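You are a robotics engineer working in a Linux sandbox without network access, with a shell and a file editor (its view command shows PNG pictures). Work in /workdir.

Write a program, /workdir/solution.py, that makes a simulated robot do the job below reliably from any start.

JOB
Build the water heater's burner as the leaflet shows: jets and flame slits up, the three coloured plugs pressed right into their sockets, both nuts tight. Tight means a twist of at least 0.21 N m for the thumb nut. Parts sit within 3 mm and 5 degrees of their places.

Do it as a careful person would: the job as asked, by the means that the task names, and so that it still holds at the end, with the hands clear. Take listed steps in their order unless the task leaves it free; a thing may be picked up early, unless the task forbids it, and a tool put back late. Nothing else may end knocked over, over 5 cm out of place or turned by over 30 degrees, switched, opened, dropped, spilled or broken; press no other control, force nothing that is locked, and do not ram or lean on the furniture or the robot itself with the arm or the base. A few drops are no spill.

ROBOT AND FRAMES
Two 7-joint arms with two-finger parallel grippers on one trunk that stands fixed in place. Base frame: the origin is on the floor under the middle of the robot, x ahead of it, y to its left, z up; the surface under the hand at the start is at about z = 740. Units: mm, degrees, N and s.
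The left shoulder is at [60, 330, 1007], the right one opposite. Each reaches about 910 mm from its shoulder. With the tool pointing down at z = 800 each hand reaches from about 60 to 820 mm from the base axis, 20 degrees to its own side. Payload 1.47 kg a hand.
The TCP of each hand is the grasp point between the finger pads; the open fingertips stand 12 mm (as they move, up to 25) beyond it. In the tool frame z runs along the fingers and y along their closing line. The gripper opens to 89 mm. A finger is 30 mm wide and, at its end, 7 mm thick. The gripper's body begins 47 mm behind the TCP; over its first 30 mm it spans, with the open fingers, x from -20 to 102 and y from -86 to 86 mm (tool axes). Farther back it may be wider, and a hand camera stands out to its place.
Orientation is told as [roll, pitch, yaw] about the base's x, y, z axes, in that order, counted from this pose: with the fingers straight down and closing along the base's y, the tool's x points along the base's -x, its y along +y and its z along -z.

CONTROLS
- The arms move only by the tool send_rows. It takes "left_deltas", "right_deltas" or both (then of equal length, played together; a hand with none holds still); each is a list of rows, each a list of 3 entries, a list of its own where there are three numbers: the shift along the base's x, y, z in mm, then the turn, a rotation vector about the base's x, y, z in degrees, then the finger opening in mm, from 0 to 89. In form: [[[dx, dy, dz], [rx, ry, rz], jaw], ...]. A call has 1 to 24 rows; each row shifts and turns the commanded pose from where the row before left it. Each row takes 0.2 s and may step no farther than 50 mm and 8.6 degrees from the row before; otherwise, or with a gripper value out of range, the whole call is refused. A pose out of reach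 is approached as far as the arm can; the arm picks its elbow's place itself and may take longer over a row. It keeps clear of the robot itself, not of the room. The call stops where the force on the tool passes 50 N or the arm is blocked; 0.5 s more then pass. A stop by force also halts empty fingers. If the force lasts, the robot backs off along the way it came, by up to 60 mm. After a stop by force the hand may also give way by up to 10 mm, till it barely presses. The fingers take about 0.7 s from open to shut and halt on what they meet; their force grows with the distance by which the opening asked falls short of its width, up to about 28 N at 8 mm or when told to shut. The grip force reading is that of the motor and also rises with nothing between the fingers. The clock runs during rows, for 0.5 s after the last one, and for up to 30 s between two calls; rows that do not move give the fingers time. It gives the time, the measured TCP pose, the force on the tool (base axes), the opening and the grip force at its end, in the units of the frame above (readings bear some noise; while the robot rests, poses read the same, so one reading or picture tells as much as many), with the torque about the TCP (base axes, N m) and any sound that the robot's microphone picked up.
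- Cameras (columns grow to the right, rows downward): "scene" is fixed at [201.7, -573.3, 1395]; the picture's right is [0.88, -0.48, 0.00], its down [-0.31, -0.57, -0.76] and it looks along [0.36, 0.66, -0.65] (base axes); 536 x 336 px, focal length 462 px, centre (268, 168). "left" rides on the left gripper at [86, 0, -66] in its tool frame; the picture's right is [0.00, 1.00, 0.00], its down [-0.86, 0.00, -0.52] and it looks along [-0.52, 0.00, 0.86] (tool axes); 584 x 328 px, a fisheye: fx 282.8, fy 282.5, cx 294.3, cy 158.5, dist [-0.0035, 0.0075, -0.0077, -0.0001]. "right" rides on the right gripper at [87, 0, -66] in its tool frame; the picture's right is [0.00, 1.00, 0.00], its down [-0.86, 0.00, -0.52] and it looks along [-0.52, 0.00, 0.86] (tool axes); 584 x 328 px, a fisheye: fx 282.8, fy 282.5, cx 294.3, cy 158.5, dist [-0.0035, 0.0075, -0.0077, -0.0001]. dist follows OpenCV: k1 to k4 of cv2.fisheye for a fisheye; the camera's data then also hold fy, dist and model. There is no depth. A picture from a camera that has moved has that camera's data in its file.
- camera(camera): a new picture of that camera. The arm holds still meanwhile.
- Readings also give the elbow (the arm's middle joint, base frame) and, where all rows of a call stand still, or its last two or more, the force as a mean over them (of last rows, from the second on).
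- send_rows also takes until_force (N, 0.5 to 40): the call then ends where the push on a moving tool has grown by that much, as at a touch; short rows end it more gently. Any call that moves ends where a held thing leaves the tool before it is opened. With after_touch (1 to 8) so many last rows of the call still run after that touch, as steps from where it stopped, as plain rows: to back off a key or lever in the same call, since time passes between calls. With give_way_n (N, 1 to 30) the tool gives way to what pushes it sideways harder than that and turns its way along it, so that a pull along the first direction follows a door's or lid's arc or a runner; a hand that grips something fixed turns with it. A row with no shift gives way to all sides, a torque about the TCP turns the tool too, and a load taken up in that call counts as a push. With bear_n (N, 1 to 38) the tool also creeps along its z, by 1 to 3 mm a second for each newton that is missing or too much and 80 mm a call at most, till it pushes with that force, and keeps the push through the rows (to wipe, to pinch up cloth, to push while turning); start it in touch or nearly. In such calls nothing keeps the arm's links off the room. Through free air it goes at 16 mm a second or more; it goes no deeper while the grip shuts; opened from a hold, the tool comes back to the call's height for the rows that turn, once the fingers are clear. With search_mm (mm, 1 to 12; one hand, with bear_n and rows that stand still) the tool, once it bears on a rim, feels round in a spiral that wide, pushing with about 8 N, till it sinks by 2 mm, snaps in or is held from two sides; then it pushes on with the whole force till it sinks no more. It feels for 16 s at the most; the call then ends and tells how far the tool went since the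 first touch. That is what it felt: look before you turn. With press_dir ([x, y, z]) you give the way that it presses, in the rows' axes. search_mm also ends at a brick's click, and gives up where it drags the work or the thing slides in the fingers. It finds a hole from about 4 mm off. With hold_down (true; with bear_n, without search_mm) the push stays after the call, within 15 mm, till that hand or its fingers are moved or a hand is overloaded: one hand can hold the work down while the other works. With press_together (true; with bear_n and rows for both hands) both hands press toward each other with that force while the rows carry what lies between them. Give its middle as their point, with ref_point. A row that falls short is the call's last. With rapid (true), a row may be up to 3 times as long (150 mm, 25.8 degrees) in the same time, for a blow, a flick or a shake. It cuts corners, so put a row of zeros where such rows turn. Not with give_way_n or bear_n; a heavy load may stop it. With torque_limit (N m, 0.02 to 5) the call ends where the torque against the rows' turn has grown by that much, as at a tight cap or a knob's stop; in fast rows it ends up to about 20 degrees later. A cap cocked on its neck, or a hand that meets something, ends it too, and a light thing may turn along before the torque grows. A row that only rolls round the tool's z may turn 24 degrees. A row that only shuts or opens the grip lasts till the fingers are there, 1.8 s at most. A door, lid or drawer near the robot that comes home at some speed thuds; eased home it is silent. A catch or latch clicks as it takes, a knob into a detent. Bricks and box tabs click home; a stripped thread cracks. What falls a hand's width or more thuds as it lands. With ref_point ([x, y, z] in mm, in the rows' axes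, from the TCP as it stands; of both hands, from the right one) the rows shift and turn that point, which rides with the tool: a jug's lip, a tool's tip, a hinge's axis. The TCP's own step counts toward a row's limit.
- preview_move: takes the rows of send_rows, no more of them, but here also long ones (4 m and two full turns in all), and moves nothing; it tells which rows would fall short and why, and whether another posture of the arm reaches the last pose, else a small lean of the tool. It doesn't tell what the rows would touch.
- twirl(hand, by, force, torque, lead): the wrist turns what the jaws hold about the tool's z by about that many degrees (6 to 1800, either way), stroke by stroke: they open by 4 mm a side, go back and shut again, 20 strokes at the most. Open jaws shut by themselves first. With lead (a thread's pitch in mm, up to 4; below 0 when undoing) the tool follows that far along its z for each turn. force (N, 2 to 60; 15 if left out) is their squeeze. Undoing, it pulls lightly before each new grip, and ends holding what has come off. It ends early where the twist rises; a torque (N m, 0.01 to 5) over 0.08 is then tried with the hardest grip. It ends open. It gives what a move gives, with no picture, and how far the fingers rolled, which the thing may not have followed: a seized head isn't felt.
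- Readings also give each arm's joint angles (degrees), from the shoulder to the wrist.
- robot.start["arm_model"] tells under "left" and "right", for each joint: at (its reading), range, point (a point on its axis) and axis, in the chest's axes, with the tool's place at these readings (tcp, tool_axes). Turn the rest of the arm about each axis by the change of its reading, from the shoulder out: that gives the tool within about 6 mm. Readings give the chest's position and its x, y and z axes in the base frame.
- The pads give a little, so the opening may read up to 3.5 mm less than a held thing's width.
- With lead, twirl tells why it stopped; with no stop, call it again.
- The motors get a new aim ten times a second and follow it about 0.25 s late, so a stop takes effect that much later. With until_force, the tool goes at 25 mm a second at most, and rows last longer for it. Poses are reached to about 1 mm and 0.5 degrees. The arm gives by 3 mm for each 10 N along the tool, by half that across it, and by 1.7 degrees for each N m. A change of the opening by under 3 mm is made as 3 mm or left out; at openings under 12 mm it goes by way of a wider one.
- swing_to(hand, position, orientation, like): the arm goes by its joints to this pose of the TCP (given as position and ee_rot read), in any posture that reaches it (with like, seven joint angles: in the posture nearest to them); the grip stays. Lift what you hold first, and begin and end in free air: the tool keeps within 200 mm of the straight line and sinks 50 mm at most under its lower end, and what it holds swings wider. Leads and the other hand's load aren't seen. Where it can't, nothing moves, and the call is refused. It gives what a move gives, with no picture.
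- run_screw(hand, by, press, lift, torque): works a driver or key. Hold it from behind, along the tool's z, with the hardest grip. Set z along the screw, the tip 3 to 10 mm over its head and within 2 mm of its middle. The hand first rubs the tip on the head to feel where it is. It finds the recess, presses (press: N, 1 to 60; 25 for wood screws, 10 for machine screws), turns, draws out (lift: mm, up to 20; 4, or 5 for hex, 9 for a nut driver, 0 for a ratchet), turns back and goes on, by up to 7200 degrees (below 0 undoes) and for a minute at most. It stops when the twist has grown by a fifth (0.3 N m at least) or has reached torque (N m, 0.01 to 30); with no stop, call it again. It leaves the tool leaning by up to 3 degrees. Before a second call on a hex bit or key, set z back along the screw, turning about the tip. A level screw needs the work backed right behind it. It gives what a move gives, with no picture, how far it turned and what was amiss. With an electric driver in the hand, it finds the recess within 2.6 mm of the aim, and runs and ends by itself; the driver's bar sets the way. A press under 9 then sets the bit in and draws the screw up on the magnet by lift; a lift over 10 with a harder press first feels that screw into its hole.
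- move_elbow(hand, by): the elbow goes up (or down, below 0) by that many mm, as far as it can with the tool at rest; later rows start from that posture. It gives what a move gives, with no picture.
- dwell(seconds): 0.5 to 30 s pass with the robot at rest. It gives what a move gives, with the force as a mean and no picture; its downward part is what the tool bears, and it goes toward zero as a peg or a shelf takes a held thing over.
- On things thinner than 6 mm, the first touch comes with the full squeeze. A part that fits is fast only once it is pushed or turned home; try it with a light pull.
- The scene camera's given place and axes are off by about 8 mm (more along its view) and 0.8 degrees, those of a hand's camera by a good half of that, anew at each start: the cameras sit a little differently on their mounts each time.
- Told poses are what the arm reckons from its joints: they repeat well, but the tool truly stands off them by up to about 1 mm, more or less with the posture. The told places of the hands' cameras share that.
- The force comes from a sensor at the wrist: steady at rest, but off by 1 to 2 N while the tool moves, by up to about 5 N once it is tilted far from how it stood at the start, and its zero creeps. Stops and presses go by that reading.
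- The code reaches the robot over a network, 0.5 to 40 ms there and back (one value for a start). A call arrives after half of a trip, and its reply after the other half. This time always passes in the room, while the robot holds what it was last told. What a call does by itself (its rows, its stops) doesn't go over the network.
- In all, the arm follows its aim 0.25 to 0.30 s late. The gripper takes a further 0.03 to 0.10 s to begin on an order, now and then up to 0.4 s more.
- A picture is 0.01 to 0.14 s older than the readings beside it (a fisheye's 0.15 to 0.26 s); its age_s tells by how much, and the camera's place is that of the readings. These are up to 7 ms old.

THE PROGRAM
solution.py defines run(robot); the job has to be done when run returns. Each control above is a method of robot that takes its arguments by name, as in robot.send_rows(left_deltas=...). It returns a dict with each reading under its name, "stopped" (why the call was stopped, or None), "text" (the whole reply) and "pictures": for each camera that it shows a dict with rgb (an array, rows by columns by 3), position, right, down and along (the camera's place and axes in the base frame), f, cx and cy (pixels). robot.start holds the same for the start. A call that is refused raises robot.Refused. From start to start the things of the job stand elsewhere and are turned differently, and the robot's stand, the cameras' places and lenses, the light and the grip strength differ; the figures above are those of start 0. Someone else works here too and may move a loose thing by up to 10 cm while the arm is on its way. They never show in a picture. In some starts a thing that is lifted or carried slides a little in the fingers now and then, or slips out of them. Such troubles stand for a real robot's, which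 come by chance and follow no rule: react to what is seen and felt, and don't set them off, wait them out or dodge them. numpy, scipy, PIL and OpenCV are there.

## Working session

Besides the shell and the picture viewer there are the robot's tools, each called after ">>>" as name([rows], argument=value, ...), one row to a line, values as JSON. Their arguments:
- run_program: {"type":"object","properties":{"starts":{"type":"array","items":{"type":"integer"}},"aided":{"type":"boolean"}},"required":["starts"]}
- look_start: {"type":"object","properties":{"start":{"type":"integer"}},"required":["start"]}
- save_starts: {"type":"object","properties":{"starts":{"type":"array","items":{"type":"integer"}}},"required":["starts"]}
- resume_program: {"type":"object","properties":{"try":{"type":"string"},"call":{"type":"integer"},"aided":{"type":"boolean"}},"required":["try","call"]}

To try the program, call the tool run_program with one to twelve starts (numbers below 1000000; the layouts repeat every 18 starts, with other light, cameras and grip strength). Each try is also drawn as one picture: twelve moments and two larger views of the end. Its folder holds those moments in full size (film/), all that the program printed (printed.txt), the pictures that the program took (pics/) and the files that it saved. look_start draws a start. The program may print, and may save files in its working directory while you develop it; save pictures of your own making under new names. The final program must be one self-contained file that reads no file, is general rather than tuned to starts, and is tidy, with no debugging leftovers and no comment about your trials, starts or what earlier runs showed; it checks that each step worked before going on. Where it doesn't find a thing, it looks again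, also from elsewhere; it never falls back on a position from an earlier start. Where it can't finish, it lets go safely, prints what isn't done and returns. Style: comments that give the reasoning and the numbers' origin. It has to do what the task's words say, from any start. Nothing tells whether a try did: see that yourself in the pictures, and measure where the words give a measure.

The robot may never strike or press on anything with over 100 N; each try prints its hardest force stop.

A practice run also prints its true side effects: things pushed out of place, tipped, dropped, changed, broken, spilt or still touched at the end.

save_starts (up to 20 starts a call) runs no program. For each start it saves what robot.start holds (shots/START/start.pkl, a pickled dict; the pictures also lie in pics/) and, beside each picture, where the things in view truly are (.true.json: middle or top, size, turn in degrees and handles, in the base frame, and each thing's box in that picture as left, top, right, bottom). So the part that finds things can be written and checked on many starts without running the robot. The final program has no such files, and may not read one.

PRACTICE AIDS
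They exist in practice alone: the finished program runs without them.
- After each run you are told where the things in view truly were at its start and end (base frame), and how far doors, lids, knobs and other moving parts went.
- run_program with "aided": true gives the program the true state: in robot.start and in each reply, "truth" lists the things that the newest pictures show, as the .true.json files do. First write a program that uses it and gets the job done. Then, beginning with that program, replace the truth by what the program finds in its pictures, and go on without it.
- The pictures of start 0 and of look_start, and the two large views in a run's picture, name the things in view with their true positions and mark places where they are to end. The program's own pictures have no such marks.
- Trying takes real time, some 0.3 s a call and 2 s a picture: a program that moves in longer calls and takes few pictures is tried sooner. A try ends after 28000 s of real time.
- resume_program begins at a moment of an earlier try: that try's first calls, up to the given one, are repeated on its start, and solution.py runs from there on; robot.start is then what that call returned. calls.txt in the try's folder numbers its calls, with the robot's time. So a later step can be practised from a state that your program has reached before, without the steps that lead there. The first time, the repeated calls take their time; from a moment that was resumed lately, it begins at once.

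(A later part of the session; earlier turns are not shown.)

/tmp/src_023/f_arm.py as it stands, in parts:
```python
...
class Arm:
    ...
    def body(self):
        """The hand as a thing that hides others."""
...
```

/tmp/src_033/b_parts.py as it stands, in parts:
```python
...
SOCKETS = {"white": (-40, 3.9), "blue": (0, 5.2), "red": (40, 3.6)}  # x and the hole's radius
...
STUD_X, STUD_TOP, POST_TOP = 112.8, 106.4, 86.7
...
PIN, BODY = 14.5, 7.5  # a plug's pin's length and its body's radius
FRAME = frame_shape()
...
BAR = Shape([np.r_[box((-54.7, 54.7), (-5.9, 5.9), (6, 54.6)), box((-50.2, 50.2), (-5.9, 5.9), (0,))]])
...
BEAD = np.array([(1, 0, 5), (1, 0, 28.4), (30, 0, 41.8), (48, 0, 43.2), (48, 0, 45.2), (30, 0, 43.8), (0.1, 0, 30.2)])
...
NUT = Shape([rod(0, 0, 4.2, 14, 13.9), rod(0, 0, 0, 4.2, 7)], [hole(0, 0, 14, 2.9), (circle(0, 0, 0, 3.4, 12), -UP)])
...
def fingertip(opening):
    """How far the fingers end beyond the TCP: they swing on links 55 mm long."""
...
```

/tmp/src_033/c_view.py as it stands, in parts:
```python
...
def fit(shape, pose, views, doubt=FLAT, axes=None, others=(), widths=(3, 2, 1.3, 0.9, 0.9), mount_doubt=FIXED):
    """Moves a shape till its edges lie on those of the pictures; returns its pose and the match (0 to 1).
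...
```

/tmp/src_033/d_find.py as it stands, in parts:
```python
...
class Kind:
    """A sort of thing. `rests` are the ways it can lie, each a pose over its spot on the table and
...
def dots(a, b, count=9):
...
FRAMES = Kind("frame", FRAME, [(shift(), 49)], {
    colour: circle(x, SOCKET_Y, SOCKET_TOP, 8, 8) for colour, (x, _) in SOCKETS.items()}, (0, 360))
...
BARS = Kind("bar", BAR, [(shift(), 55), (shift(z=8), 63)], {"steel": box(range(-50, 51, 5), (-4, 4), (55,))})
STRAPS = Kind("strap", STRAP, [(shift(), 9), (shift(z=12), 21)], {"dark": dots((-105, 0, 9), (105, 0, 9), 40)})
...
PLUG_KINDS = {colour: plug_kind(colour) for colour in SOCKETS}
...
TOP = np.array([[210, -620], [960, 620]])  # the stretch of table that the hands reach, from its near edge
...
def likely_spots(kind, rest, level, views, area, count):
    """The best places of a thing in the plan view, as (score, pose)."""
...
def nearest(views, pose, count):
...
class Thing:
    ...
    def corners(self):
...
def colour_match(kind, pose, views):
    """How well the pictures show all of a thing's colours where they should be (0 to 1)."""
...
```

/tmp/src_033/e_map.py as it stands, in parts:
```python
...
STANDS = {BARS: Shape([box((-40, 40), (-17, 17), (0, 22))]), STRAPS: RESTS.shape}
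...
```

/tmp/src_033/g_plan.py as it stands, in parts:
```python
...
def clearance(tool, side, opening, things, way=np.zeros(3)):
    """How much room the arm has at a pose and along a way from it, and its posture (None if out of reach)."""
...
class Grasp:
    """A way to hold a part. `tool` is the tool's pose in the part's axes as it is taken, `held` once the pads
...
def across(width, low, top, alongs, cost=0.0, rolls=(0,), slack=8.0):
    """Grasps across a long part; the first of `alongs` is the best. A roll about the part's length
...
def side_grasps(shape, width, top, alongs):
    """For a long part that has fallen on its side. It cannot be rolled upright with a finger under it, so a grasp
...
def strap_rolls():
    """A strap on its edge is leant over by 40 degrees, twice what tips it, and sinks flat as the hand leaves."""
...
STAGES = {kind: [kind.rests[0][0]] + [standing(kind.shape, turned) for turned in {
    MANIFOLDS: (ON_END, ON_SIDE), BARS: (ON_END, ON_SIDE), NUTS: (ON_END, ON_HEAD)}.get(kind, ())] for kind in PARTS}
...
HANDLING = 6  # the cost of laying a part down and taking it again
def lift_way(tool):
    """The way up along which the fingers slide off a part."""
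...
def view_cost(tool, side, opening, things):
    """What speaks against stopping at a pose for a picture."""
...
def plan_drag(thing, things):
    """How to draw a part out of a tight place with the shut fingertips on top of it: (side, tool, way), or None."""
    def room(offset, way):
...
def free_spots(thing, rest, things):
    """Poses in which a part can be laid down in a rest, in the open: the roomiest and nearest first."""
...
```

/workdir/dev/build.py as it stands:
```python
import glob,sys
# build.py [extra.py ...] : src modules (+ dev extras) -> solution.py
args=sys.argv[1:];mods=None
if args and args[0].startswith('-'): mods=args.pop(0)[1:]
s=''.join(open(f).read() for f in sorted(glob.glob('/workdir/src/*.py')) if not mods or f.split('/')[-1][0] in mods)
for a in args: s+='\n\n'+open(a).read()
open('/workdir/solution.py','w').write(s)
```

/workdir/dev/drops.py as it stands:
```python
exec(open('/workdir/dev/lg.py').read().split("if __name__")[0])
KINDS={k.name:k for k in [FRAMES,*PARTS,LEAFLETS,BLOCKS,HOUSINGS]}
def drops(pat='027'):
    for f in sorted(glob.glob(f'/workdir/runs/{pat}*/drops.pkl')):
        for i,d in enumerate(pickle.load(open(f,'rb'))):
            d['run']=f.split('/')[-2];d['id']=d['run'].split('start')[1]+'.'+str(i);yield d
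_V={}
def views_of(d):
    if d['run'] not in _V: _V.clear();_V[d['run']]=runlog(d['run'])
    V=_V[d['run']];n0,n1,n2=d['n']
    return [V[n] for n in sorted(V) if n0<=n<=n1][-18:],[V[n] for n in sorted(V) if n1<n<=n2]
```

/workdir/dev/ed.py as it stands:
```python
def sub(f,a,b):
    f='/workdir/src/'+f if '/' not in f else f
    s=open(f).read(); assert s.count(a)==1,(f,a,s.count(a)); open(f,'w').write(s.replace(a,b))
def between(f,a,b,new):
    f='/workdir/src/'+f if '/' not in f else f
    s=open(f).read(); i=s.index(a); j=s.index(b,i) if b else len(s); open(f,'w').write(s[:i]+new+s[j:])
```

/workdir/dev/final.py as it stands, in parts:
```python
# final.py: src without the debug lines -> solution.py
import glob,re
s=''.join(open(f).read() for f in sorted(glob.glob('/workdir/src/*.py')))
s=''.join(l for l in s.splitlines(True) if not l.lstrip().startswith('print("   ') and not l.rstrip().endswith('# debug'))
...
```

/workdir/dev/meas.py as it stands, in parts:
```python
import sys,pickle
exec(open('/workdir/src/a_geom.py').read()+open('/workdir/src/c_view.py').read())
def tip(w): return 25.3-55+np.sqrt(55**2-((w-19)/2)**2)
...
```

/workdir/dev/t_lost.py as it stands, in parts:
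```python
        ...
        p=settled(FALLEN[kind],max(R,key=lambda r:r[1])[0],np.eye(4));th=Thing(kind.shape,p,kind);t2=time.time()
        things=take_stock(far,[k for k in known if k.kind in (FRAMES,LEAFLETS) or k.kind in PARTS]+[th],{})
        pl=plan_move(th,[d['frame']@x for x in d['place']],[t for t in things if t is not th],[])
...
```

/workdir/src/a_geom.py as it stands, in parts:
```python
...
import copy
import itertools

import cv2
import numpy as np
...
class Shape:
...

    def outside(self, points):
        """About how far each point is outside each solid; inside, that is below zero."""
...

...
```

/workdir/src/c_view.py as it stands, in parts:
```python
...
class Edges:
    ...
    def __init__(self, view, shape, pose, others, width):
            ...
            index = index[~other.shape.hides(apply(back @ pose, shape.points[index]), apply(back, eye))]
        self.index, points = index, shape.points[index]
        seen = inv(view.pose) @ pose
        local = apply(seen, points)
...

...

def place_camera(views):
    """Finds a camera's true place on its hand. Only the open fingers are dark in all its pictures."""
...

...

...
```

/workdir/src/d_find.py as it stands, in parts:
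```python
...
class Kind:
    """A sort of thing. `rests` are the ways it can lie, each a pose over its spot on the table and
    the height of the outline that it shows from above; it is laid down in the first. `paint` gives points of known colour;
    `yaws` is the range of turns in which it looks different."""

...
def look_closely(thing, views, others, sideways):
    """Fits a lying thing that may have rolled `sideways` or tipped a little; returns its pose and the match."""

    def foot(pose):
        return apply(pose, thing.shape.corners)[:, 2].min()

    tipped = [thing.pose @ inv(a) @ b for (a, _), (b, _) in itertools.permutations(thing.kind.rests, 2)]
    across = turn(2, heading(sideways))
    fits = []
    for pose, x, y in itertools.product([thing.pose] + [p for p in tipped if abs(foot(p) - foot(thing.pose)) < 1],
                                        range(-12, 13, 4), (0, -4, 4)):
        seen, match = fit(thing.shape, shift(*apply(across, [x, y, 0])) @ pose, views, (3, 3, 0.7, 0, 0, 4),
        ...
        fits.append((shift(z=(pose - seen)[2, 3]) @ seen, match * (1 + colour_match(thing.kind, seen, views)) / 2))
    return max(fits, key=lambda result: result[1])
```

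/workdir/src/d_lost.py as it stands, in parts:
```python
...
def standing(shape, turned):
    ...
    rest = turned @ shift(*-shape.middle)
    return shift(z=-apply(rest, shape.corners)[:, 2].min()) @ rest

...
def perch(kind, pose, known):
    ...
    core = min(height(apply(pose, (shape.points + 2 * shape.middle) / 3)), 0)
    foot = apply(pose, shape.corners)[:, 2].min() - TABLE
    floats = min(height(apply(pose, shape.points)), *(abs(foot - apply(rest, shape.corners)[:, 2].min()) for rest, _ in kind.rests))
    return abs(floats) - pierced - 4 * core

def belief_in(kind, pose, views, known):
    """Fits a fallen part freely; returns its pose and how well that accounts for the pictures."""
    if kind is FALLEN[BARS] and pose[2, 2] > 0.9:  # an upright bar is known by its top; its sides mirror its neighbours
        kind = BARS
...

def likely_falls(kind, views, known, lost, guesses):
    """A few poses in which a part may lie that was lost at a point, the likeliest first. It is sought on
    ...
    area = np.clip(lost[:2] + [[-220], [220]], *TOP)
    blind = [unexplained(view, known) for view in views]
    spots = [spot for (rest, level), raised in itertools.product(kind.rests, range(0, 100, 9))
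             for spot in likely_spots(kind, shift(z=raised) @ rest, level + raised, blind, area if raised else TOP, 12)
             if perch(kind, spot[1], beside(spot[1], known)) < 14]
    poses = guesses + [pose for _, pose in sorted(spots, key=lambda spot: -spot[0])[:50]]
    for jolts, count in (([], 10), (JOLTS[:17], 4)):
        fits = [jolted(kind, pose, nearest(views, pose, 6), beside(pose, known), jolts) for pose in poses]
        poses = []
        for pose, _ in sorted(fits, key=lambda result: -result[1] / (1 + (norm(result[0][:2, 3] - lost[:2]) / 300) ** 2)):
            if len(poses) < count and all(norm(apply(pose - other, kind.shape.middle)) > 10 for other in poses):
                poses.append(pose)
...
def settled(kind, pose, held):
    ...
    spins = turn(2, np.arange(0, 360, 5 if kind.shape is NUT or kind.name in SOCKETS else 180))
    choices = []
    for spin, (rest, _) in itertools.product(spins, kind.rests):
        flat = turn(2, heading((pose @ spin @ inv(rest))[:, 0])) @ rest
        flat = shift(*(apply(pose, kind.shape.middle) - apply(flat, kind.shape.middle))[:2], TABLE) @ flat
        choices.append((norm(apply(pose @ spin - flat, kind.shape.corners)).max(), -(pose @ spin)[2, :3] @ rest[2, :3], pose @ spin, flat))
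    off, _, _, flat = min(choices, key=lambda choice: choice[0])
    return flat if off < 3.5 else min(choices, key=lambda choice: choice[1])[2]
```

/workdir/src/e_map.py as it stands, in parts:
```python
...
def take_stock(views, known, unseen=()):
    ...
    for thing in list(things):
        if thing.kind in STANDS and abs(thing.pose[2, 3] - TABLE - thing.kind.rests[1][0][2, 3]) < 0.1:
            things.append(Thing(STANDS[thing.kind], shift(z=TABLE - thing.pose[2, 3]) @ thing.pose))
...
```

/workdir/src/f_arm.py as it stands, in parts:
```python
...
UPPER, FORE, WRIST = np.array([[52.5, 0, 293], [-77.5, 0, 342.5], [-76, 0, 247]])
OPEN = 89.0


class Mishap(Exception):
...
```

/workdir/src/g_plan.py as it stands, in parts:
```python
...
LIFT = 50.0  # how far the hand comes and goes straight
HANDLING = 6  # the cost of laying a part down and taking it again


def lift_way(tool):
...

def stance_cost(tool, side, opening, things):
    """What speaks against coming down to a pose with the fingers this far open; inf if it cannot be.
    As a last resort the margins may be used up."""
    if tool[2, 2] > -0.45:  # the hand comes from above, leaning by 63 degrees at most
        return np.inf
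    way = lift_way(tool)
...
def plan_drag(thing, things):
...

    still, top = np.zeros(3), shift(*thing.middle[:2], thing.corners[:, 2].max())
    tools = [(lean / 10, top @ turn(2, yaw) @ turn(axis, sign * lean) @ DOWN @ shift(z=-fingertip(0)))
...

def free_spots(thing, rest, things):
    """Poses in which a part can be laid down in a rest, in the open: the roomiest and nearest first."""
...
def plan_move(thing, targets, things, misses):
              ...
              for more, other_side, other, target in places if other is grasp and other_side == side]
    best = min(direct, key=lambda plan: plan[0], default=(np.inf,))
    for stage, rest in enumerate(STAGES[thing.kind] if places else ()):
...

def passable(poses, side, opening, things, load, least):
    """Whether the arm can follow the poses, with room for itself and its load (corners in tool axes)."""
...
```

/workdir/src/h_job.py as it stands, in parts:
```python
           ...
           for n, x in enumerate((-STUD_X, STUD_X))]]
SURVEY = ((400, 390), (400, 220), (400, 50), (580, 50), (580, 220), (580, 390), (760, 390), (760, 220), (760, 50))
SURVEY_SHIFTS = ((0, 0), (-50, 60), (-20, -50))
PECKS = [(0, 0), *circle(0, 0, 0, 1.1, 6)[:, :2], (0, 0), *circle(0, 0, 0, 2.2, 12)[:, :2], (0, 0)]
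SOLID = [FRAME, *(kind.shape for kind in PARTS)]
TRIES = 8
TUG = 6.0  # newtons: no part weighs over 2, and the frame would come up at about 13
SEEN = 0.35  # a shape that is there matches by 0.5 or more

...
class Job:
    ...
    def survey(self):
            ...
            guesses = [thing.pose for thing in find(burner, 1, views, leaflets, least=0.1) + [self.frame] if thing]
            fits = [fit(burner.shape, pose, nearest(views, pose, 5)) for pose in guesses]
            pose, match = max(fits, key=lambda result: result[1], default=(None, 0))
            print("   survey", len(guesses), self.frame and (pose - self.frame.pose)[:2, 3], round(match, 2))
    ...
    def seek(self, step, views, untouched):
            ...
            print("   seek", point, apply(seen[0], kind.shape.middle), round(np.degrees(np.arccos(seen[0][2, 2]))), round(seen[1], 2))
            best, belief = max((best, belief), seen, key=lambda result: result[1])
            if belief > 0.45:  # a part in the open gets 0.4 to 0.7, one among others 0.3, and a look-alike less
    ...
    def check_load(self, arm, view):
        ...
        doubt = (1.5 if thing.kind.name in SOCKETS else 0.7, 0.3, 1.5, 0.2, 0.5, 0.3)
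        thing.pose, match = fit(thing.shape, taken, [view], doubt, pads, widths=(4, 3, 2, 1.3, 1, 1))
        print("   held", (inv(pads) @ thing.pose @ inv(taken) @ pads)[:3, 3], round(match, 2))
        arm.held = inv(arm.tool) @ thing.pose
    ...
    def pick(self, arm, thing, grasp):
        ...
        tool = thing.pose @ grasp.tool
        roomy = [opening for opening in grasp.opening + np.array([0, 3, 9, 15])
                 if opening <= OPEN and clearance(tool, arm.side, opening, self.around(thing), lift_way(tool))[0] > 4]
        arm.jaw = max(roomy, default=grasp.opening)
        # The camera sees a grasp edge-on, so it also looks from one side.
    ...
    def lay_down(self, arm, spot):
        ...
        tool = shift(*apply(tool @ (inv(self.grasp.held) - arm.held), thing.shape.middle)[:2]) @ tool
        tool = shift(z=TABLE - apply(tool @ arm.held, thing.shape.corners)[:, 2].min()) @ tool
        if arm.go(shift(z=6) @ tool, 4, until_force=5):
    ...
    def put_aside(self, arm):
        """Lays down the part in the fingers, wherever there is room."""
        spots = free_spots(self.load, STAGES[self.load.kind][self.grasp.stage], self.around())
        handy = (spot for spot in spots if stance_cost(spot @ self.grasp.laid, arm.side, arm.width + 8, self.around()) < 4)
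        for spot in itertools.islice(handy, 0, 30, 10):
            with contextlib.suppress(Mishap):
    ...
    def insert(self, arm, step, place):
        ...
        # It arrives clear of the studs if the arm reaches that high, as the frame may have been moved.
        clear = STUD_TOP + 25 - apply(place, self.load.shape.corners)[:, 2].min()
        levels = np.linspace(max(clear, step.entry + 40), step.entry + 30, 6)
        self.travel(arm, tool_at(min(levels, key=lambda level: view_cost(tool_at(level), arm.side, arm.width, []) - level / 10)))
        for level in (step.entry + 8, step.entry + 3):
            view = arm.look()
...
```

```bash
cd /workdir; python3 dev/final.py; cat > dev/unused.py <<'E'
import ast,re,collections
s=open('/workdir/solution.py').read();t=ast.parse(s)
loads=collections.Counter(n.id for n in ast.walk(t) if isinstance(n,ast.Name) and isinstance(n.ctx,ast.Load))
al=collections.Counter(n.attr for n in ast.walk(t) if isinstance(n,ast.Attribute) and isinstance(n.ctx,ast.Load))
for n in ast.walk(t):
    if isinstance(n,(ast.FunctionDef,ast.ClassDef)) and not loads[n.name] and not al[n.name] and not n.name.startswith('__'): print('def',n.name)
    if isinstance(n,ast.Attribute) and isinstance(n.ctx,ast.Store) and not al[n.attr]: print('attr',n.attr,n.lineno)
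    if isinstance(n,ast.Name) and isinstance(n.ctx,ast.Store) and not loads[n.id] and n.id!='_': print('name',n.id,n.lineno)
    if isinstance(n,ast.alias) and not loads[n.asname or n.name]: print('import',n.name)
    if isinstance(n,ast.FunctionDef):
        l={m.id for m in ast.walk(n) if isinstance(m,ast.Name) and isinstance(m.ctx,ast.Load)}
        for m in ast.walk(n):
            if isinstance(m,ast.Name) and isinstance(m.ctx,ast.Store) and m.id not in l and m.id!='_': print('local',n.name,m.id)
        for a in n.args.args:
            if a.arg not in l and a.arg!='self': print('arg',n.name,a.arg)
E
python3 dev/unused.py; awk 'length>120' solution.py | wc -l; grep -n '' solution.py | awk 'length>126' | cut -c1-170
```

```text
def run
local check_load match
name STEP 309
attr index 318
41
203:BEADED_BAR = Shape(BAR.solids, [(np.r_[BEAD, BEAD[::-1] * (-1, 1, 1)] + (0, 5.9 * s, 0), np.array([0, s, 0])) for s in (-1, 1)])
224:    return [np.array([(x, s * (y + grow * (y > half)), z + grow) for y, z in outline for x in (-wide - grow, wide + grow)])
435:    the height of the outline that it shows from above; it is laid down in the first. `paint` gives points of known colour;
467:RESTS = Kind("rest", Shape([box((-72, 72), (-8, 8), (0, 3))] + [box((s * 72, s * 88), (-20, 20), (0, 12)) for s in (-1, 1)]),
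579:            belief = score * match * colour_match(kind, pose, close) * (1.3 if apply(rest, kind.shape.corners)[:, 2].min() > 4 else 1)
619:    return Kind(kind.name, shape, kind.rests + [(standing(shape, turned), level) for turned, level in ways], paint, (0, 360))
627:          **{kind: fallen(kind, kind.shape, {k: kind.paint[k] for k in (colour, "brass")}) for colour, kind in PLUG_KINDS.items()}}
663:    floats = min(height(apply(pose, shape.points)), *(abs(foot - apply(rest, shape.corners)[:, 2].min()) for rest, _ in kind.rests))
671:    pose, match = fit(kind.shape, pose, views, (4, 4, 4, 6, 6, 6), shift(*apply(pose, kind.shape.middle)), known, (4, 2.5, 1.5, 1))
674:    level = 1 if abs(pose[2, :3]).max() > 0.998 or kind.name in SOCKETS else 0.8  # most falls end flat, within 3.6 degrees
682:        best = max(best, belief_in(kind, best[0] @ middle @ jolt @ inv(middle), views, known), key=lambda result: result[1])
715:        choices.append((norm(apply(pose @ spin - flat, kind.shape.corners)).max(), -(pose @ spin)[2, :3] @ rest[2, :3], pose @ spin, flat))
1079:        if bite > 2.5 and (width >= 2 * BODY or max(body.min(), -body.max()) > 16):  # a grasp on a thin end misses the body
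1106:            grasps += [Grasp(turn(2, spin) @ tool, 28, abs(pitch - 55) / 30, held=tool, laid=shift(*2 * then[2, :3]) @ tool, stage=stage)
1115:    return [Grasp(tool, 9, 3 + abs(along) / 20, laid=shift(y=-11) @ turn(0, 50) @ shift(y=11) @ tool) for along, tool in tools]
1127:        grasps.append(Grasp(turn(2, spin) @ tool, 28, abs(pitch) / 12 + abs(along) / 4 + abs(spin) / 15, held=tool, stage=1))
1141:          BARS: across(12, 42, 55, (0, 10, -10, 20, -20, 30, -30), slack=5) + side_grasps(BAR, 55, 12, (0, -15, 15, -30, 30)),
1142:          STRAPS: across(22, 1.5, 9, (40, 20, 0)) + across(24, -0.5, 10, (0, 30, -30), 3, (-25, -18, 18, 25)) + strap_rolls(),
1182:    tried = ((cost(side, grasp, pose @ grasp.tool), side, grasp, pose) for grasp in grasps for pose in poses for side in (1, -1))
1203:             for yaw in range(0, 360, 30) for axis, sign, lean in [(0, 0, 0), *itertools.product((0, 1), (-1, 1), (20,))]]
1207:        cost, side, tool = min(((cost + sum(stance_cost(shift(*at) @ tool, side, 0, things) for at in (still, way)), side, tool)
1245:        onward = sorted(((cost, side, grasp) for (side, grasp), cost in onward.items() if (rest @ grasp.tool)[2, 2] < -0.45),
1249:                first, side, grasp = min(((cost + stance_cost(spot @ grasp.laid, side, grasp.opening, things), side, grasp)
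1252:                    again = min(cost + stance_cost(spot @ other.tool, hand, other.opening, things) for cost, hand, other in onward)
1285:    for rise, share in sorted(itertools.product(range(0, 241, 30), (0, 0.15, 0.3, 0.6, 1)), key=lambda t: t[0] + 200 * t[1]):
1430:        solids = FRAME.solids + [apply(place, solid) for thing, place in self.built.items() for solid in thing.shape.solids]
1470:        ways = sorted(itertools.product(np.arange(0, 0.5, 0.05), range(0, 121, 30)), key=lambda way: 600 * way[0] + way[1])
1487:            frame, _ = fit(FRAME, frame, close + nearest(overview, frame, 3), widths=widths, mount_doubt=(0, 0, 0, 0.5, 0.5, 0.5))
1507:            close = self.look_round(self.arms[1 if point[1] > 0 else -1], point, shift(-60, 0, 110) @ DOWN, (45, 135, 225, 315))
1542:        seen, match = fit(FRAME, self.frame.pose, [view], (2, 2, 1.5, 0.3, 0.3, 1), others=hiding, widths=(5, 3, 2, 1.3, 1, 1))
1569:        sides = [(shift(z=z) @ above(tool) @ shift(y=y), 2 - abs(y) / 40 - z / 90) for y in (55, -55, 30, -30) for z in (45, 20)]
1570:        aside, _ = min([(above(tool), 5), *sides], key=lambda option: option[1] + view_cost(option[0], arm.side, arm.jaw, self.around()))
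1629:        handy = (spot for spot in spots if stance_cost(spot @ self.grasp.laid, arm.side, arm.width + 8, self.around()) < 4)
1701:        self.travel(arm, tool_at(min(levels, key=lambda level: view_cost(tool_at(level), arm.side, arm.width, []) - level / 10)))
1724:        pose, match = fit(thing.shape, goal, [view], (2, 2, 3, 2, 2, 2), others=[self.frame, *self.built], widths=(5, 3, 2, 1.3, 1, 1))
1752:        loose = sorted(self.loose(step.kind), key=lambda t: (t is not self.part, not self.in_burner(t), abs(t.pose[1, 3])))
1802:        """Draws a part into the open. The pads grip better than the table does, and 8 N is four times a part's weight."""
```

```bash
cd /workdir; export OPENBLAS_NUM_THREADS=1; cp -r src /tmp/src_035; python3 - <<'E'
exec(open('dev/ed.py').read())
# parts
sub('b_parts.py','''BEADED_BAR = Shape(BAR.solids, [(np.r_[BEAD, BEAD[::-1] * (-1, 1, 1)] + (0, 5.9 * s, 0), np.array([0, s, 0])) for s in (-1, 1)])''',
'''BEADED_BAR = Shape(BAR.solids, [(np.r_[BEAD, BEAD[::-1] * (-1, 1, 1)] + (0, 5.9 * s, 0), np.array([0, s, 0]))
                                for s in (-1, 1)])''')
sub('b_parts.py','''    return [np.array([(x, s * (y + grow * (y > half)), z + grow) for y, z in outline for x in (-wide - grow, wide + grow)])
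''','''    return [np.array([(x * (wide + grow), s * (y + grow * (y > half)), z + grow) for y, z in outline for x in (-1, 1)])
''')
sub('a_geom.py','''    def outside(self, points):''','''    def foot(self, pose):
        """The height of the lowest point at a pose."""
        return apply(pose, self.corners)[:, 2].min()

    def outside(self, points):''')
sub('c_view.py','''        self.index, points = index, shape.points[index]
''','''        points = shape.points[index]
''')
# find
sub('d_find.py','''    """A sort of thing. `rests` are the ways it can lie, each a pose over its spot on the table and
    the height of the outline that it shows from above; it is laid down in the first. `paint` gives points of known colour;
    `yaws` is the range of turns in which it looks different."""''','''    """A sort of thing. `rests` are the ways it can lie, each a pose over its spot on the table and the height
    of the outline that it shows from above; it is laid down in the first. `paint` gives points of known colour;
    `yaws` is the range of turns in which it looks different."""''')
sub('d_find.py','''RESTS = Kind("rest", Shape([box((-72, 72), (-8, 8), (0, 3))] + [box((s * 72, s * 88), (-20, 20), (0, 12)) for s in (-1, 1)]),
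             [(shift(), 7)], {"wood": np.r_[dots((-65, 0, 3), (65, 0, 3)), box((-80, 80), (-15, 0, 15), (12,))]})''',
'''RESTS = Kind("rest", Shape([box((-72, 72), (-8, 8), (0, 3))] + [box(xs, (-20, 20), (0, 12)) for xs in (
    (-72, -88), (72, 88))]), [(shift(), 7)],
    {"wood": np.r_[dots((-65, 0, 3), (65, 0, 3)), box((-80, 80), (-15, 0, 15), (12,))]})''')
sub('d_find.py','''            belief = score * match * colour_match(kind, pose, close) * (1.3 if apply(rest, kind.shape.corners)[:, 2].min() > 4 else 1)
''','''            belief = score * match * colour_match(kind, pose, close) * (1.3 if kind.shape.foot(rest) > 4 else 1)
''')
sub('d_find.py','''match."""

    def foot(pose):
        return apply(pose, thing.shape.corners)[:, 2].min()

    tipped = [thing.pose @ inv(a) @ b for (a, _), (b, _) in itertools.permutations(thing.kind.rests, 2)]
''','''match."""
    tipped = [thing.pose @ inv(a) @ b for (a, _), (b, _) in itertools.permutations(thing.kind.rests, 2)]
    tipped = [pose for pose in tipped if abs(thing.shape.foot(pose) - thing.shape.foot(thing.pose)) < 1]
''')
sub('d_find.py','''    for pose, x, y in itertools.product([thing.pose] + [p for p in tipped if abs(foot(p) - foot(thing.pose)) < 1],
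                                        range(-12, 13, 4), (0, -4, 4)):''','''    for pose, x, y in itertools.product([thing.pose, *tipped], range(-12, 13, 4), (0, -4, 4)):''')
# lost
sub('d_lost.py','''shift(z=-apply(rest, shape.corners)[:, 2].min()) @ rest''','''shift(z=-shape.foot(rest)) @ rest''')
sub('d_lost.py','''    return Kind(kind.name, shape, kind.rests + [(standing(shape, turned), level) for turned, level in ways], paint, (0, 360))''',
'''    rests = kind.rests + [(standing(shape, turned), level) for turned, level in ways]
    return Kind(kind.name, shape, rests, paint, (0, 360))''')
sub('d_lost.py','''          **{kind: fallen(kind, kind.shape, {k: kind.paint[k] for k in (colour, "brass")}) for colour, kind in PLUG_KINDS.items()}}''',
'''          **{kind: fallen(kind, kind.shape, {key: kind.paint[key] for key in (colour, "brass")})
             for colour, kind in PLUG_KINDS.items()}}''')
sub('d_lost.py','''    foot = apply(pose, shape.corners)[:, 2].min() - TABLE
    floats = min(height(apply(pose, shape.points)), *(abs(foot - apply(rest, shape.corners)[:, 2].min()) for rest, _ in kind.rests))
    return abs(floats) - pierced - 4 * core''','''    off_floors = [abs(shape.foot(pose) - shape.foot(rest) - TABLE) for rest, _ in kind.rests]
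    return abs(min(height(apply(pose, shape.points)), *off_floors)) - pierced - 4 * core''')
between('d_lost.py','''    if kind is FALLEN[BARS] and''','''def likely_falls''','''    if kind is FALLEN[BARS] and pose[2, 2] > 0.9:  # an upright bar is known by its top; its sides mirror other things
        kind = BARS
    middle = shift(*apply(pose, kind.shape.middle))
    pose, match = fit(kind.shape, pose, views, (4, 4, 4, 6, 6, 6), middle, known, (4, 2.5, 1.5, 1))
    if pose[2, 2] < -0.7 and kind.shape is not NUT:  # only a nut comes to rest on its head
        return pose, 0.0
    if abs(pose[2, :3]).max() < 0.998 and kind.name not in SOCKETS:  # flat, within 3.6 degrees, is likelier than aslant
        match *= 0.8
    return pose, match * np.sqrt(colour_match(kind, pose, views)) / (1 + (perch(kind, pose, known) / 9) ** 2)


def jolted(kind, pose, views, known, jolts=JOLTS):
    """The best of many fits, each of which starts a little off the best so far."""
    best, middle = belief_in(kind, pose, views, known), shift(*kind.shape.middle)
    for jolt in jolts:
        best = best_of([best, belief_in(kind, best[0] @ middle @ jolt @ inv(middle), views, known)])
    return best


''')
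sub('d_lost.py','''        for pose, _ in sorted(fits, key=lambda result: -result[1] / (1 + (norm(result[0][:2, 3] - lost[:2]) / 300) ** 2)):
''','''        for pose, _ in sorted(fits, key=lambda seen: -seen[1] / (1 + (norm(seen[0][:2, 3] - lost[:2]) / 300) ** 2)):
''')
between('d_lost.py','''    choices = []
    for spin, (rest, _)''',None,'''    choices = []
    for spun, (rest, _) in itertools.product(pose @ spins, kind.rests):
        flat = turn(2, heading((spun @ inv(rest))[:, 0])) @ rest
        flat = shift(*(apply(pose, kind.shape.middle) - apply(flat, kind.shape.middle))[:2], TABLE) @ flat
        choices.append((norm(apply(spun - flat, kind.shape.corners)).max(), -spun[2, :3] @ rest[2, :3], spun, flat))
    off, _, _, flat = min(choices, key=lambda choice: choice[0])
    return flat if off < 3.5 else min(choices, key=lambda choice: choice[1])[2]
''')
sub('c_view.py','''def place_camera(views):''','''def best_of(fits):
    """Of several (pose, match), the one that matches best."""
    return max(fits, key=lambda result: result[1], default=(None, 0.0))


def place_camera(views):''')
sub('d_find.py','''    return max(fits, key=lambda result: result[1])''','''    return best_of(fits)''')
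sub('e_map.py','''        if thing.kind in STANDS and abs(thing.pose[2, 3] - TABLE - thing.kind.rests[1][0][2, 3]) < 0.1:''','''        if thing.kind in STANDS and abs(thing.pose[2, 3] - TABLE - thing.kind.rests[1][0][2, 3]) < 0.1:''')
# plan
sub('g_plan.py','''        if bite > 2.5 and (width >= 2 * BODY or max(body.min(), -body.max()) > 16):  # a grasp on a thin end misses the body
            grasps.append(Grasp(tool, width, cost + 20 / min(bite, 15 - abs(spot)) ** 2 + abs(b) + abs(d), slack=6))''',
'''        # Fingers that close on a thin end have to miss the body.
        if bite > 2.5 and (width >= 2 * BODY or max(body.min(), -body.max()) > 16):
            grasps.append(Grasp(tool, width, cost + 20 / min(bite, 15 - abs(spot)) ** 2 + abs(b) + abs(d), slack=6))''')
sub('g_plan.py','''            grasps += [Grasp(turn(2, spin) @ tool, 28, abs(pitch - 55) / 30, held=tool, laid=shift(*2 * then[2, :3]) @ tool, stage=stage)
                       for spin in spins]''','''            laid, cost = shift(*2 * then[2, :3]) @ tool, abs(pitch - 55) / 30
            grasps += [Grasp(turn(2, spin) @ tool, 28, cost, held=tool, laid=laid, stage=stage) for spin in spins]''')
sub('g_plan.py','''    return [Grasp(tool, 9, 3 + abs(along) / 20, laid=shift(y=-11) @ turn(0, 50) @ shift(y=11) @ tool) for along, tool in tools]''',
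'''    leant = shift(y=-11) @ turn(0, 50) @ shift(y=11)
    return [Grasp(tool, 9, 3 + abs(along) / 20, laid=leant @ tool) for along, tool in tools]''')
sub('g_plan.py','''        grasps.append(Grasp(turn(2, spin) @ tool, 28, abs(pitch) / 12 + abs(along) / 4 + abs(spin) / 15, held=tool, stage=1))''',
'''        cost = abs(pitch) / 12 + abs(along) / 4 + abs(spin) / 15
        grasps.append(Grasp(turn(2, spin) @ tool, 28, cost, held=tool, stage=1))''')
sub('g_plan.py','''          BARS: across(12, 42, 55, (0, 10, -10, 20, -20, 30, -30), slack=5) + side_grasps(BAR, 55, 12, (0, -15, 15, -30, 30)),
          STRAPS: across(22, 1.5, 9, (40, 20, 0)) + across(24, -0.5, 10, (0, 30, -30), 3, (-25, -18, 18, 25)) + strap_rolls(),''',
'''          BARS: (across(12, 42, 55, (0, 10, -10, 20, -20, 30, -30), slack=5)
                 + side_grasps(BAR, 55, 12, (0, -15, 15, -30, 30))),
          STRAPS: (across(22, 1.5, 9, (40, 20, 0)) + across(24, -0.5, 10, (0, 30, -30), 3, (-25, -18, 18, 25))
                   + strap_rolls()),''')
sub('g_plan.py','''    tried = ((cost(side, grasp, pose @ grasp.tool), side, grasp, pose) for grasp in grasps for pose in poses for side in (1, -1))
    return sorted((option for option in tried if option[0] < np.inf), key=lambda option: option[0])''',
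'''    tried = ((cost(side, grasp, pose @ grasp.tool), side, grasp, pose)
             for grasp, pose, side in itertools.product(grasps, poses, SIDES))
    return sorted((option for option in tried if option[0] < np.inf), key=COST)''')
between('g_plan.py','''    still, top = np.zeros(3)''','''def free_spots''','''    def cost(tool, side, way):
        return sum(stance_cost(shift(*at) @ tool, side, 0, things) for at in (still, way))

    still, top = np.zeros(3), shift(*thing.middle[:2], thing.corners[:, 2].max())
    tools = [(abs(lean) / 10, top @ turn(2, yaw) @ turn(axis, lean) @ DOWN @ shift(z=-fingertip(0)))
             for yaw in range(0, 360, 30) for axis, lean in [(0, 0), (0, -20), (0, 20), (1, -20), (1, 20)]]
    ways = [length * turn(2, angle)[:3, 0] for length in (15, 25, 40, 60, 85) for angle in range(0, 360, 15)]
    ways = [way for way in ways if room(still, way) > min(room(still, still), 0) - 1]
    for way in sorted(ways, key=lambda way: norm(way) / 40 - room(way, still))[:20]:
        least, side, tool = min(((own + cost(tool, side, way), side, tool) for own, tool in tools for side in SIDES), key=COST)
        if least < np.inf:
            return side, tool, way
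    return None


''')
sub('g_plan.py','''        least, side, tool = min(((own + cost(tool, side, way), side, tool) for own, tool in tools for side in SIDES), key=COST)
''','''        tried = ((own + cost(tool, side, way), side, tool) for own, tool in tools for side in SIDES)
        least, side, tool = min(tried, key=COST)
''')
between('g_plan.py','''    best = min(direct, key''','''def passable''','''    best = min(direct, key=COST, default=(np.inf,))
    for stage, rest in enumerate(STAGES[thing.kind] if places else ()):
        takes = [pick for pick in picks if pick[2].stage == stage][:4]
        # What it costs from that rest on, for each hand and grasp that gets the part any further.
        onward = {(side, grasp): places[0][0] + grasp.cost + HANDLING * (grasp.stage + 1.5)
                  for grasp in grasps if grasp.stage < stage for side in SIDES}
        onward.update({(side, grasp): cost for cost, side, grasp, _ in places[::-1]})
        onward = [(cost, side, grasp) for (side, grasp), cost in onward.items() if from_above(rest @ grasp.tool)]
        onward = sorted(onward, key=COST)[:6 + 6 * stage]
        if takes and onward and takes[0][0] + HANDLING + onward[0][0] < best[0]:
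            for spot in free_spots(thing, rest, things)[:450:1 if stage else 3]:
                first, side, grasp = min(((cost + stance_cost(spot @ way.laid, hand, way.opening, things), hand, way)
                                          for cost, hand, way, _ in takes), key=COST)
                if first + HANDLING + onward[0][0] < best[0]:
                    again = min(cost + stance_cost(spot @ way.tool, hand, way.opening, things)
                                for cost, hand, way in onward)
                    best = min(best, (first + HANDLING + again, side, grasp, spot, False), key=COST)
    return best[1:] if best[0] < np.inf else None


''')
sub('g_plan.py','''def stance_cost(tool, side, opening, things):''','''def from_above(tool):
    """Whether the hand leans by 63 degrees at most; any flatter, and its body would meet the table."""
    return tool[2, 2] < -0.45


def stance_cost(tool, side, opening, things):''')
sub('g_plan.py','''    if tool[2, 2] > -0.45:  # the hand comes from above, leaning by 63 degrees at most
''','''    if not from_above(tool):
''')
sub('g_plan.py','''HANDLING = 6  # the cost of laying a part down and taking it again
''','''HANDLING = 6  # the cost of laying a part down and taking it again
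COST = operator.itemgetter(0)  # each option begins with its cost
''')
sub('a_geom.py','import itertools\n','import itertools\nimport operator\n')
sub('f_arm.py','OPEN = 89.0\n','OPEN = 89.0\nSIDES = (1, -1)  # left and right, as the sign of y\n')
sub('g_plan.py','''    for rise, share in sorted(itertools.product(range(0, 241, 30), (0, 0.15, 0.3, 0.6, 1)), key=lambda t: t[0] + 200 * t[1]):
''','''    detours = itertools.product(range(0, 241, 30), (0, 0.15, 0.3, 0.6, 1))
    for rise, share in sorted(detours, key=lambda detour: detour[0] + 200 * detour[1]):
''')
# job
sub('h_job.py','''        solids = FRAME.solids + [apply(place, solid) for thing, place in self.built.items() for solid in thing.shape.solids]
        return Kind("burner", Shape(solids, step=4.0), [*FRAMES.rests, (shift(), 86)], FRAMES.paint, FRAMES.yaws)''',
'''        parts = [apply(place, solid) for thing, place in self.built.items() for solid in thing.shape.solids]
        shape = Shape(FRAME.solids + parts, step=4.0)
        return Kind("burner", shape, [*FRAMES.rests, (shift(), 86)], FRAMES.paint, FRAMES.yaws)''')
sub('h_job.py','''            fits = [fit(burner.shape, pose, nearest(views, pose, 5)) for pose in guesses]
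            pose, match = max(fits, key=lambda result: result[1], default=(None, 0))''','''            pose, match = best_of(fit(burner.shape, guess, nearest(views, guess, 5)) for guess in guesses)''')
sub('h_job.py','''        ways = sorted(itertools.product(np.arange(0, 0.5, 0.05), range(0, 121, 30)), key=lambda way: 600 * way[0] + way[1])
''','''        ways = itertools.product(np.arange(0, 0.5, 0.05), range(0, 121, 30))
        ways = sorted(ways, key=lambda way: 600 * way[0] + way[1])
''')
sub('h_job.py','''            frame, _ = fit(FRAME, frame, close + nearest(overview, frame, 3), widths=widths, mount_doubt=(0, 0, 0, 0.5, 0.5, 0.5))
''','''            views = close + nearest(overview, frame, 3)
            frame, _ = fit(FRAME, frame, views, widths=widths, mount_doubt=(0, 0, 0, 0.5, 0.5, 0.5))
''')
sub('h_job.py','''            close = self.look_round(self.arms[1 if point[1] > 0 else -1], point, shift(-60, 0, 110) @ DOWN, (45, 135, 225, 315))
            near = beside(pose, known)
''','''            arm, near = self.arms[1 if point[1] > 0 else -1], beside(pose, known)
            close = self.look_round(arm, point, shift(-60, 0, 110) @ DOWN, (45, 135, 225, 315))
''')
sub('h_job.py','''max((best, belief), seen, key=lambda result: result[1])''','''best_of([(best, belief), seen])''')
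sub('h_job.py','''        seen, match = fit(FRAME, self.frame.pose, [view], (2, 2, 1.5, 0.3, 0.3, 1), others=hiding, widths=(5, 3, 2, 1.3, 1, 1))''',
'''        seen, match = fit(FRAME, self.frame.pose, [view], (2, 2, 1.5, 0.3, 0.3, 1), others=hiding, widths=CLOSE_UP)''')
sub('h_job.py','''        pose, match = fit(thing.shape, goal, [view], (2, 2, 3, 2, 2, 2), others=[self.frame, *self.built], widths=(5, 3, 2, 1.3, 1, 1))''',
'''        hiding = [self.frame, *self.built]
        pose, match = fit(thing.shape, goal, [view], (2, 2, 3, 2, 2, 2), others=hiding, widths=CLOSE_UP)''')
sub('h_job.py','''SEEN = 0.35 ''','''CLOSE_UP = (5, 3, 2, 1.3, 1, 1)  # search widths in pixels; from close by a millimetre is two of them
SEEN = 0.35 ''')
sub('h_job.py','''        sides = [(shift(z=z) @ above(tool) @ shift(y=y), 2 - abs(y) / 40 - z / 90) for y in (55, -55, 30, -30) for z in (45, 20)]
        aside, _ = min([(above(tool), 5), *sides], key=lambda option: option[1] + view_cost(option[0], arm.side, arm.jaw, self.around()))
''','''        stands = [(5, above(tool))] + [(2 - abs(y) / 40 - z / 90, shift(z=z) @ above(tool) @ shift(y=y))
                                       for y in (55, -55, 30, -30) for z in (45, 20)]
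        _, aside = min(stands, key=lambda stand: stand[0] + view_cost(stand[1], arm.side, arm.jaw, self.around()))
''')
sub('h_job.py','''        roomy = [opening for opening in grasp.opening + np.array([0, 3, 9, 15])
                 if opening <= OPEN and clearance(tool, arm.side, opening, self.around(thing), lift_way(tool))[0] > 4]
''','''        roomy = [opening for opening in grasp.opening + np.array([0, 3, 9, 15])
                 if opening <= OPEN and clearance(tool, arm.side, opening, self.around(thing), lift_way(tool))[0] > 4]
''')
sub('h_job.py','''        spots = free_spots(self.load, STAGES[self.load.kind][self.grasp.stage], self.around())
        handy = (spot for spot in spots if stance_cost(spot @ self.grasp.laid, arm.side, arm.width + 8, self.around()) < 4)
''','''        handy = (spot for spot in free_spots(self.load, STAGES[self.load.kind][self.grasp.stage], self.around())
                 if stance_cost(spot @ self.grasp.laid, arm.side, arm.width + 8, self.around()) < 4)
''')
sub('h_job.py','''        clear = STUD_TOP + 25 - apply(place, self.load.shape.corners)[:, 2].min()
        levels = np.linspace(max(clear, step.entry + 40), step.entry + 30, 6)
        self.travel(arm, tool_at(min(levels, key=lambda level: view_cost(tool_at(level), arm.side, arm.width, []) - level / 10)))
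''','''        clear = max(STUD_TOP + 25 - self.load.shape.foot(place), step.entry + 40)
        arrival = min(np.linspace(clear, step.entry + 30, 6),
                      key=lambda level: view_cost(tool_at(level), arm.side, arm.width, []) - level / 10)
        self.travel(arm, tool_at(arrival))
''')
sub('h_job.py','''shift(z=TABLE - apply(tool @ arm.held, thing.shape.corners)[:, 2].min()) @ tool''','''shift(z=TABLE - thing.shape.foot(tool @ arm.held)) @ tool''')
sub('h_job.py','''        loose = sorted(self.loose(step.kind), key=lambda t: (t is not self.part, not self.in_burner(t), abs(t.pose[1, 3])))
''','''        loose = sorted(self.loose(step.kind),
                       key=lambda thing: (thing is not self.part, not self.in_burner(thing), abs(thing.pose[1, 3])))
''')
sub('h_job.py','''        """Draws a part into the open. The pads grip better than the table does, and 8 N is four times a part's weight."""''',
'''        """Draws a part into the open. The pads grip better than the table does, and 8 N is four times its weight."""''')
sub('h_job.py','''        thing.pose, match = fit(thing.shape, taken, [view], doubt, pads, widths=(4, 3, 2, 1.3, 1, 1))
        print("   held", (inv(pads) @ thing.pose @ inv(taken) @ pads)[:3, 3], round(match, 2))''','''        thing.pose, _ = fit(thing.shape, taken, [view], doubt, pads, widths=(4, 3, 2, 1.3, 1, 1))
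        print("   held", (inv(pads) @ thing.pose @ inv(taken) @ pads)[:3, 3], round(_, 2))''')
E
python3 dev/final.py; python3 dev/unused.py; python3 -c "import solution"; grep -n '' solution.py | awk -F: '{n=length($0)-length($1)-1} n>120' | cut -c1-170
```

```text
def run
name STEP 315
848:    good = (length < 648) & (length > 250) & (abs(sine) < 1) & (q6 > 12) & (q6 < 165) & (abs(swivel) < 35) & (apart > 250)
850:    strain = (comfort + np.interp(length, (600, 640, 648), (0, 2, 12)) + np.interp(abs(q7), (140, 156, 166), (0, 1.6, 12))
1086:        tool = (shift(*apply(lying, [0, 0, along])) @ turn(2, yaw + 180 * (n // 7 % 2)) @ turn(0, roll) @ turn(1, 50 * b)
```

```bash
cd /workdir; export OPENBLAS_NUM_THREADS=1; python3 - <<'E'
exec(open('dev/ed.py').read())
sub('f_arm.py','''    good = (length < 648) & (length > 250) & (abs(sine) < 1) & (q6 > 12) & (q6 < 165) & (abs(swivel) < 35) & (apart > 250)
''','''    good = ((length < 648) & (length > 250) & (abs(sine) < 1) & (q6 > 12) & (q6 < 165) & (abs(swivel) < 35)
            & (apart > 250))
''')
sub('f_arm.py','''    strain = (comfort + np.interp(length, (600, 640, 648), (0, 2, 12)) + np.interp(abs(q7), (140, 156, 166), (0, 1.6, 12))
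              + np.interp(q6, (12, 16, 30), (8, 1.4, 0)) + np.interp(apart, (250, 290, 330), (12, 2, 0)))''',
'''    strain = (comfort + np.interp(length, (600, 640, 648), (0, 2, 12)) + np.interp(q6, (12, 16, 30), (8, 1.4, 0))
              + np.interp(abs(q7), (140, 156, 166), (0, 1.6, 12)) + np.interp(apart, (250, 290, 330), (12, 2, 0)))''')
sub('g_plan.py','''        tool = (shift(*apply(lying, [0, 0, along])) @ turn(2, yaw + 180 * (n // 7 % 2)) @ turn(0, roll) @ turn(1, 50 * b)
                @ DOWN @ shift(-spot, aside, -fingertip(width)))''','''        tool = (shift(*apply(lying, [0, 0, along])) @ turn(2, yaw + 180 * (n // 7 % 2)) @ turn(0, roll)
                @ turn(1, 50 * b) @ DOWN @ shift(-spot, aside, -fingertip(width)))''')
sub('h_job.py','''SURVEY = ((400, 390), (400, 220), (400, 50), (580, 50), (580, 220), (580, 390), (760, 390), (760, 220), (760, 50))
SURVEY_SHIFTS = ((0, 0), (-50, 60), (-20, -50))
PECKS =''','''# Camera places over one half of the table, 410 mm up: close enough together that several see each point.
SURVEY = ((400, 390), (400, 220), (400, 50), (580, 50), (580, 220), (580, 390), (760, 390), (760, 220), (760, 50))
SURVEY_SHIFTS = ((0, 0), (-50, 60), (-20, -50))  # each new survey looks from elsewhere
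# Where a part is tried, from its aim: a hole takes it from about 0.6 mm off, and the aim is good to 2 mm.
PECKS =''')
sub('h_job.py','''TRIES = 8
''','''TRIES = 8  # at one step: enough to look twice, clear the way, and have the part slip again
''')
E
python3 dev/final.py; awk 'length>120' solution.py | wc -l; python3 /tmp/t.py "[('034_start114',610,7,(524,221))]" > /tmp/o1 2>&1 &
cd /workdir; sed -i 's/take_stock(far,\[k for k in known if k.kind in (FRAMES,LEAFLETS) or k.kind in PARTS\]+\[th\],{})/take_stock(far,[k for k in known if k.kind in (FRAMES,LEAFLETS) or k.kind in PARTS]+[th])/' dev/t_lost.py; timeout 500 python3 dev/t_lost.py 22.4 9.2 25.0 3.1 2.1 2>&1 | cut -c1-250; wait; cat /tmp/o1; cat > /tmp/t4.py <<'E'
exec(open('/workdir/dev/state.py').read())
F=shift(470,-95,TABLE)@turn(2,-173)
p=F@np.array([[.03,-.98,-.19,-79.44],[-.01,-.19,.98,-37.14],[-1,-.03,-.02,17.52],[0,0,0,1]]);u,_,v=np.linalg.svd(p[:3,:3]);p[:3,:3]=u@v
d=plan_drag(Thing(NUT,p,NUTS),[Thing(FRAME,F,FRAMES)]);print(d and (d[0],inv(F)[:3,:3]@d[2]))
E
python3 /tmp/t4.py
```

```text
0
2.1 red tilt 90 1mm/92:90, 92mm/75:90, 32mm/88:90, 97mm/92:90, | close 1mm/89:90 0.28 | close 35mm/89:90 0.06 | up [-1.    0.02  0.01] z 4.4 plan (15.0, 0, False) 35s 34s
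22.4 nut tilt 180 4mm/3:180, 9mm/98:180, 154mm/87:180, 221mm/115:180, | close 1mm/180:180 0.48 | up [ 0.  0. -1.] z 0.0 plan (28, 1, False) 15s 22s
25.0 manifold tilt 90 2mm/89:90, 510mm/3:90, 540mm/4:90, 532mm/78:90, | close 1mm/89:90 0.65 | up [0. 1. 0.] z 0.0 plan (26, 1, False) 15s 25s
3.1 bar tilt 90 0mm/90:90, 63mm/2:0, 73mm/2:0, 78mm/3:0, | close 0mm/90:90 0.36 | up [-0.23  0.97  0.01] z 0.5 plan (55, 1, False) 11s 57s
9.2 strap tilt 90 1mm/90:90, 15mm/96:90, 205mm/103:90, 187mm/104:90, | close 2mm/91:90 0.56 | up [0. 1. 0.] z 0.0 plan (9, 0, False) 15s 30s
('034_start114', 610, 7, (524, 221))
[523. 225. 774.]  plain [524. 221. 775.] 0.52 blind [524. 221. 775.] 0.52
[579.  88. 835.]  plain [577.  88. 833.] 0.28 blind [575.  87. 833.] 0.08
[591.  90. 829.]  plain [590.  90. 827.] 0.31 blind [590.  90. 827.] 0.12
[592.  85. 848.]  plain [590.  86. 843.] 0.32 blind [591.  86. 847.] 0.12
(1, array([13.81,  5.86,  0.  ]))
```

```bash
cd /workdir; export OPENBLAS_NUM_THREADS=1; python3 - <<'E'
exec(open('dev/ed.py').read())
sub('d_lost.py','''    blind = [unexplained(view, known) for view in views]
''','''    blind = {view: unexplained(view, known) for view in views}
''')
sub('d_lost.py','''             for spot in likely_spots(kind, shift(z=raised) @ rest, level + raised, blind, area if raised else TOP, 12)
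''','''             for spot in likely_spots(kind, shift(z=raised) @ rest, level + raised, blind.values(),
                                      area if raised else TOP, 12)
''')
sub('d_lost.py','''        fits = [jolted(kind, pose, nearest(views, pose, 6), beside(pose, known), jolts) for pose in poses]
''','''        fits = [jolted(kind, pose, [blind[view] for view in nearest(views, pose, 6)], beside(pose, known), jolts)
                for pose in poses]
''')
E
cat > /tmp/t3.py <<'E'
exec(open('/workdir/dev/t_lost.py').read().split("if __name__")[0])
for i,d in enumerate(drops()):
    f=f"/tmp/lost_{d['id']}.pkl"
    if i%2!=int(sys.argv[1]) or not os.path.exists(f): continue
    far,close,kind,known,ts=setup(d);old=pickle.load(open(f,'rb'))[0]
    poses=likely_falls(FALLEN[kind],far,known,d['at']*[1,1,0]+[0,0,760],[d['frame']@d['place'][0]])
    def rank(P): return next((f'{i}:{tell(kind,p,ts)}' for i,p in enumerate(P) if int(tell(kind,p,ts).split('mm')[0])<12),'none')
    print(d['id'],d['kind'],rank(old),rank(poses),flush=True)
E
timeout 575 python3 /tmp/t3.py 0 > /tmp/o1 2>&1 & timeout 575 python3 /tmp/t3.py 1 >/tmp/o2 2>&1; wait; cat /tmp/o1 /tmp/o2 | sort -k2,2 | paste - - 
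```

```text
1.0 bar 0:1mm/1:0 0:1mm/1:0	1.1 bar 0:2mm/90:90 0:1mm/0:0
2.2 bar 0:5mm/2:4 0:2mm/5:4	2.3 bar 2:8mm/1:3 0:3mm/2:3
2.4 bar 0:4mm/3:3 0:2mm/3:3	22.2 bar 0:7mm/3:0 0:2mm/2:0
22.3 bar 0:6mm/3:0 0:3mm/3:0	25.4 bar 0:2mm/39:39 0:8mm/38:39
25.5 bar 0:3mm/2:0 0:3mm/2:0	25.6 bar 1:2mm/32:31 0:2mm/31:31
3.0 bar 1:6mm/15:0 0:4mm/4:0	3.1 bar 0:0mm/90:90 0:0mm/90:90
31.1 bar 0:3mm/90:89 0:3mm/90:89	31.2 bar 0:3mm/2:0 0:2mm/1:0
31.3 bar 0:2mm/88:89 0:2mm/88:89	22.0 blue 0:3mm/92:90 0:3mm/95:90
25.2 blue 0:2mm/91:90 0:2mm/91:90	31.0 blue 0:2mm/90:90 0:2mm/90:90
2.0 manifold 0:1mm/11:9 0:1mm/11:9	25.0 manifold 0:2mm/89:90 0:2mm/89:90
22.4 nut 0:4mm/3:180 0:4mm/3:180	3.3 nut 0:1mm/2:0 0:1mm/2:0
2.1 red 0:1mm/92:90 0:1mm/92:90	22.1 red 0:2mm/92:90 0:2mm/92:90
25.3 red 0:3mm/89:90 0:3mm/90:90	5.0 red 0:2mm/91:90 0:2mm/91:90
2.5 strap 0:1mm/1:180 0:1mm/0:180	3.2 strap 0:2mm/3:0 0:2mm/3:0
25.1 white 0:3mm/89:90 0:3mm/90:90	
```

```bash
cd /workdir; python3 dev/final.py; awk 'length>120' solution.py | wc -l; python3 dev/build.py dev/hook.py; python3 -c "import solution"; cp -r src /tmp/src_036
```

```text
0
```

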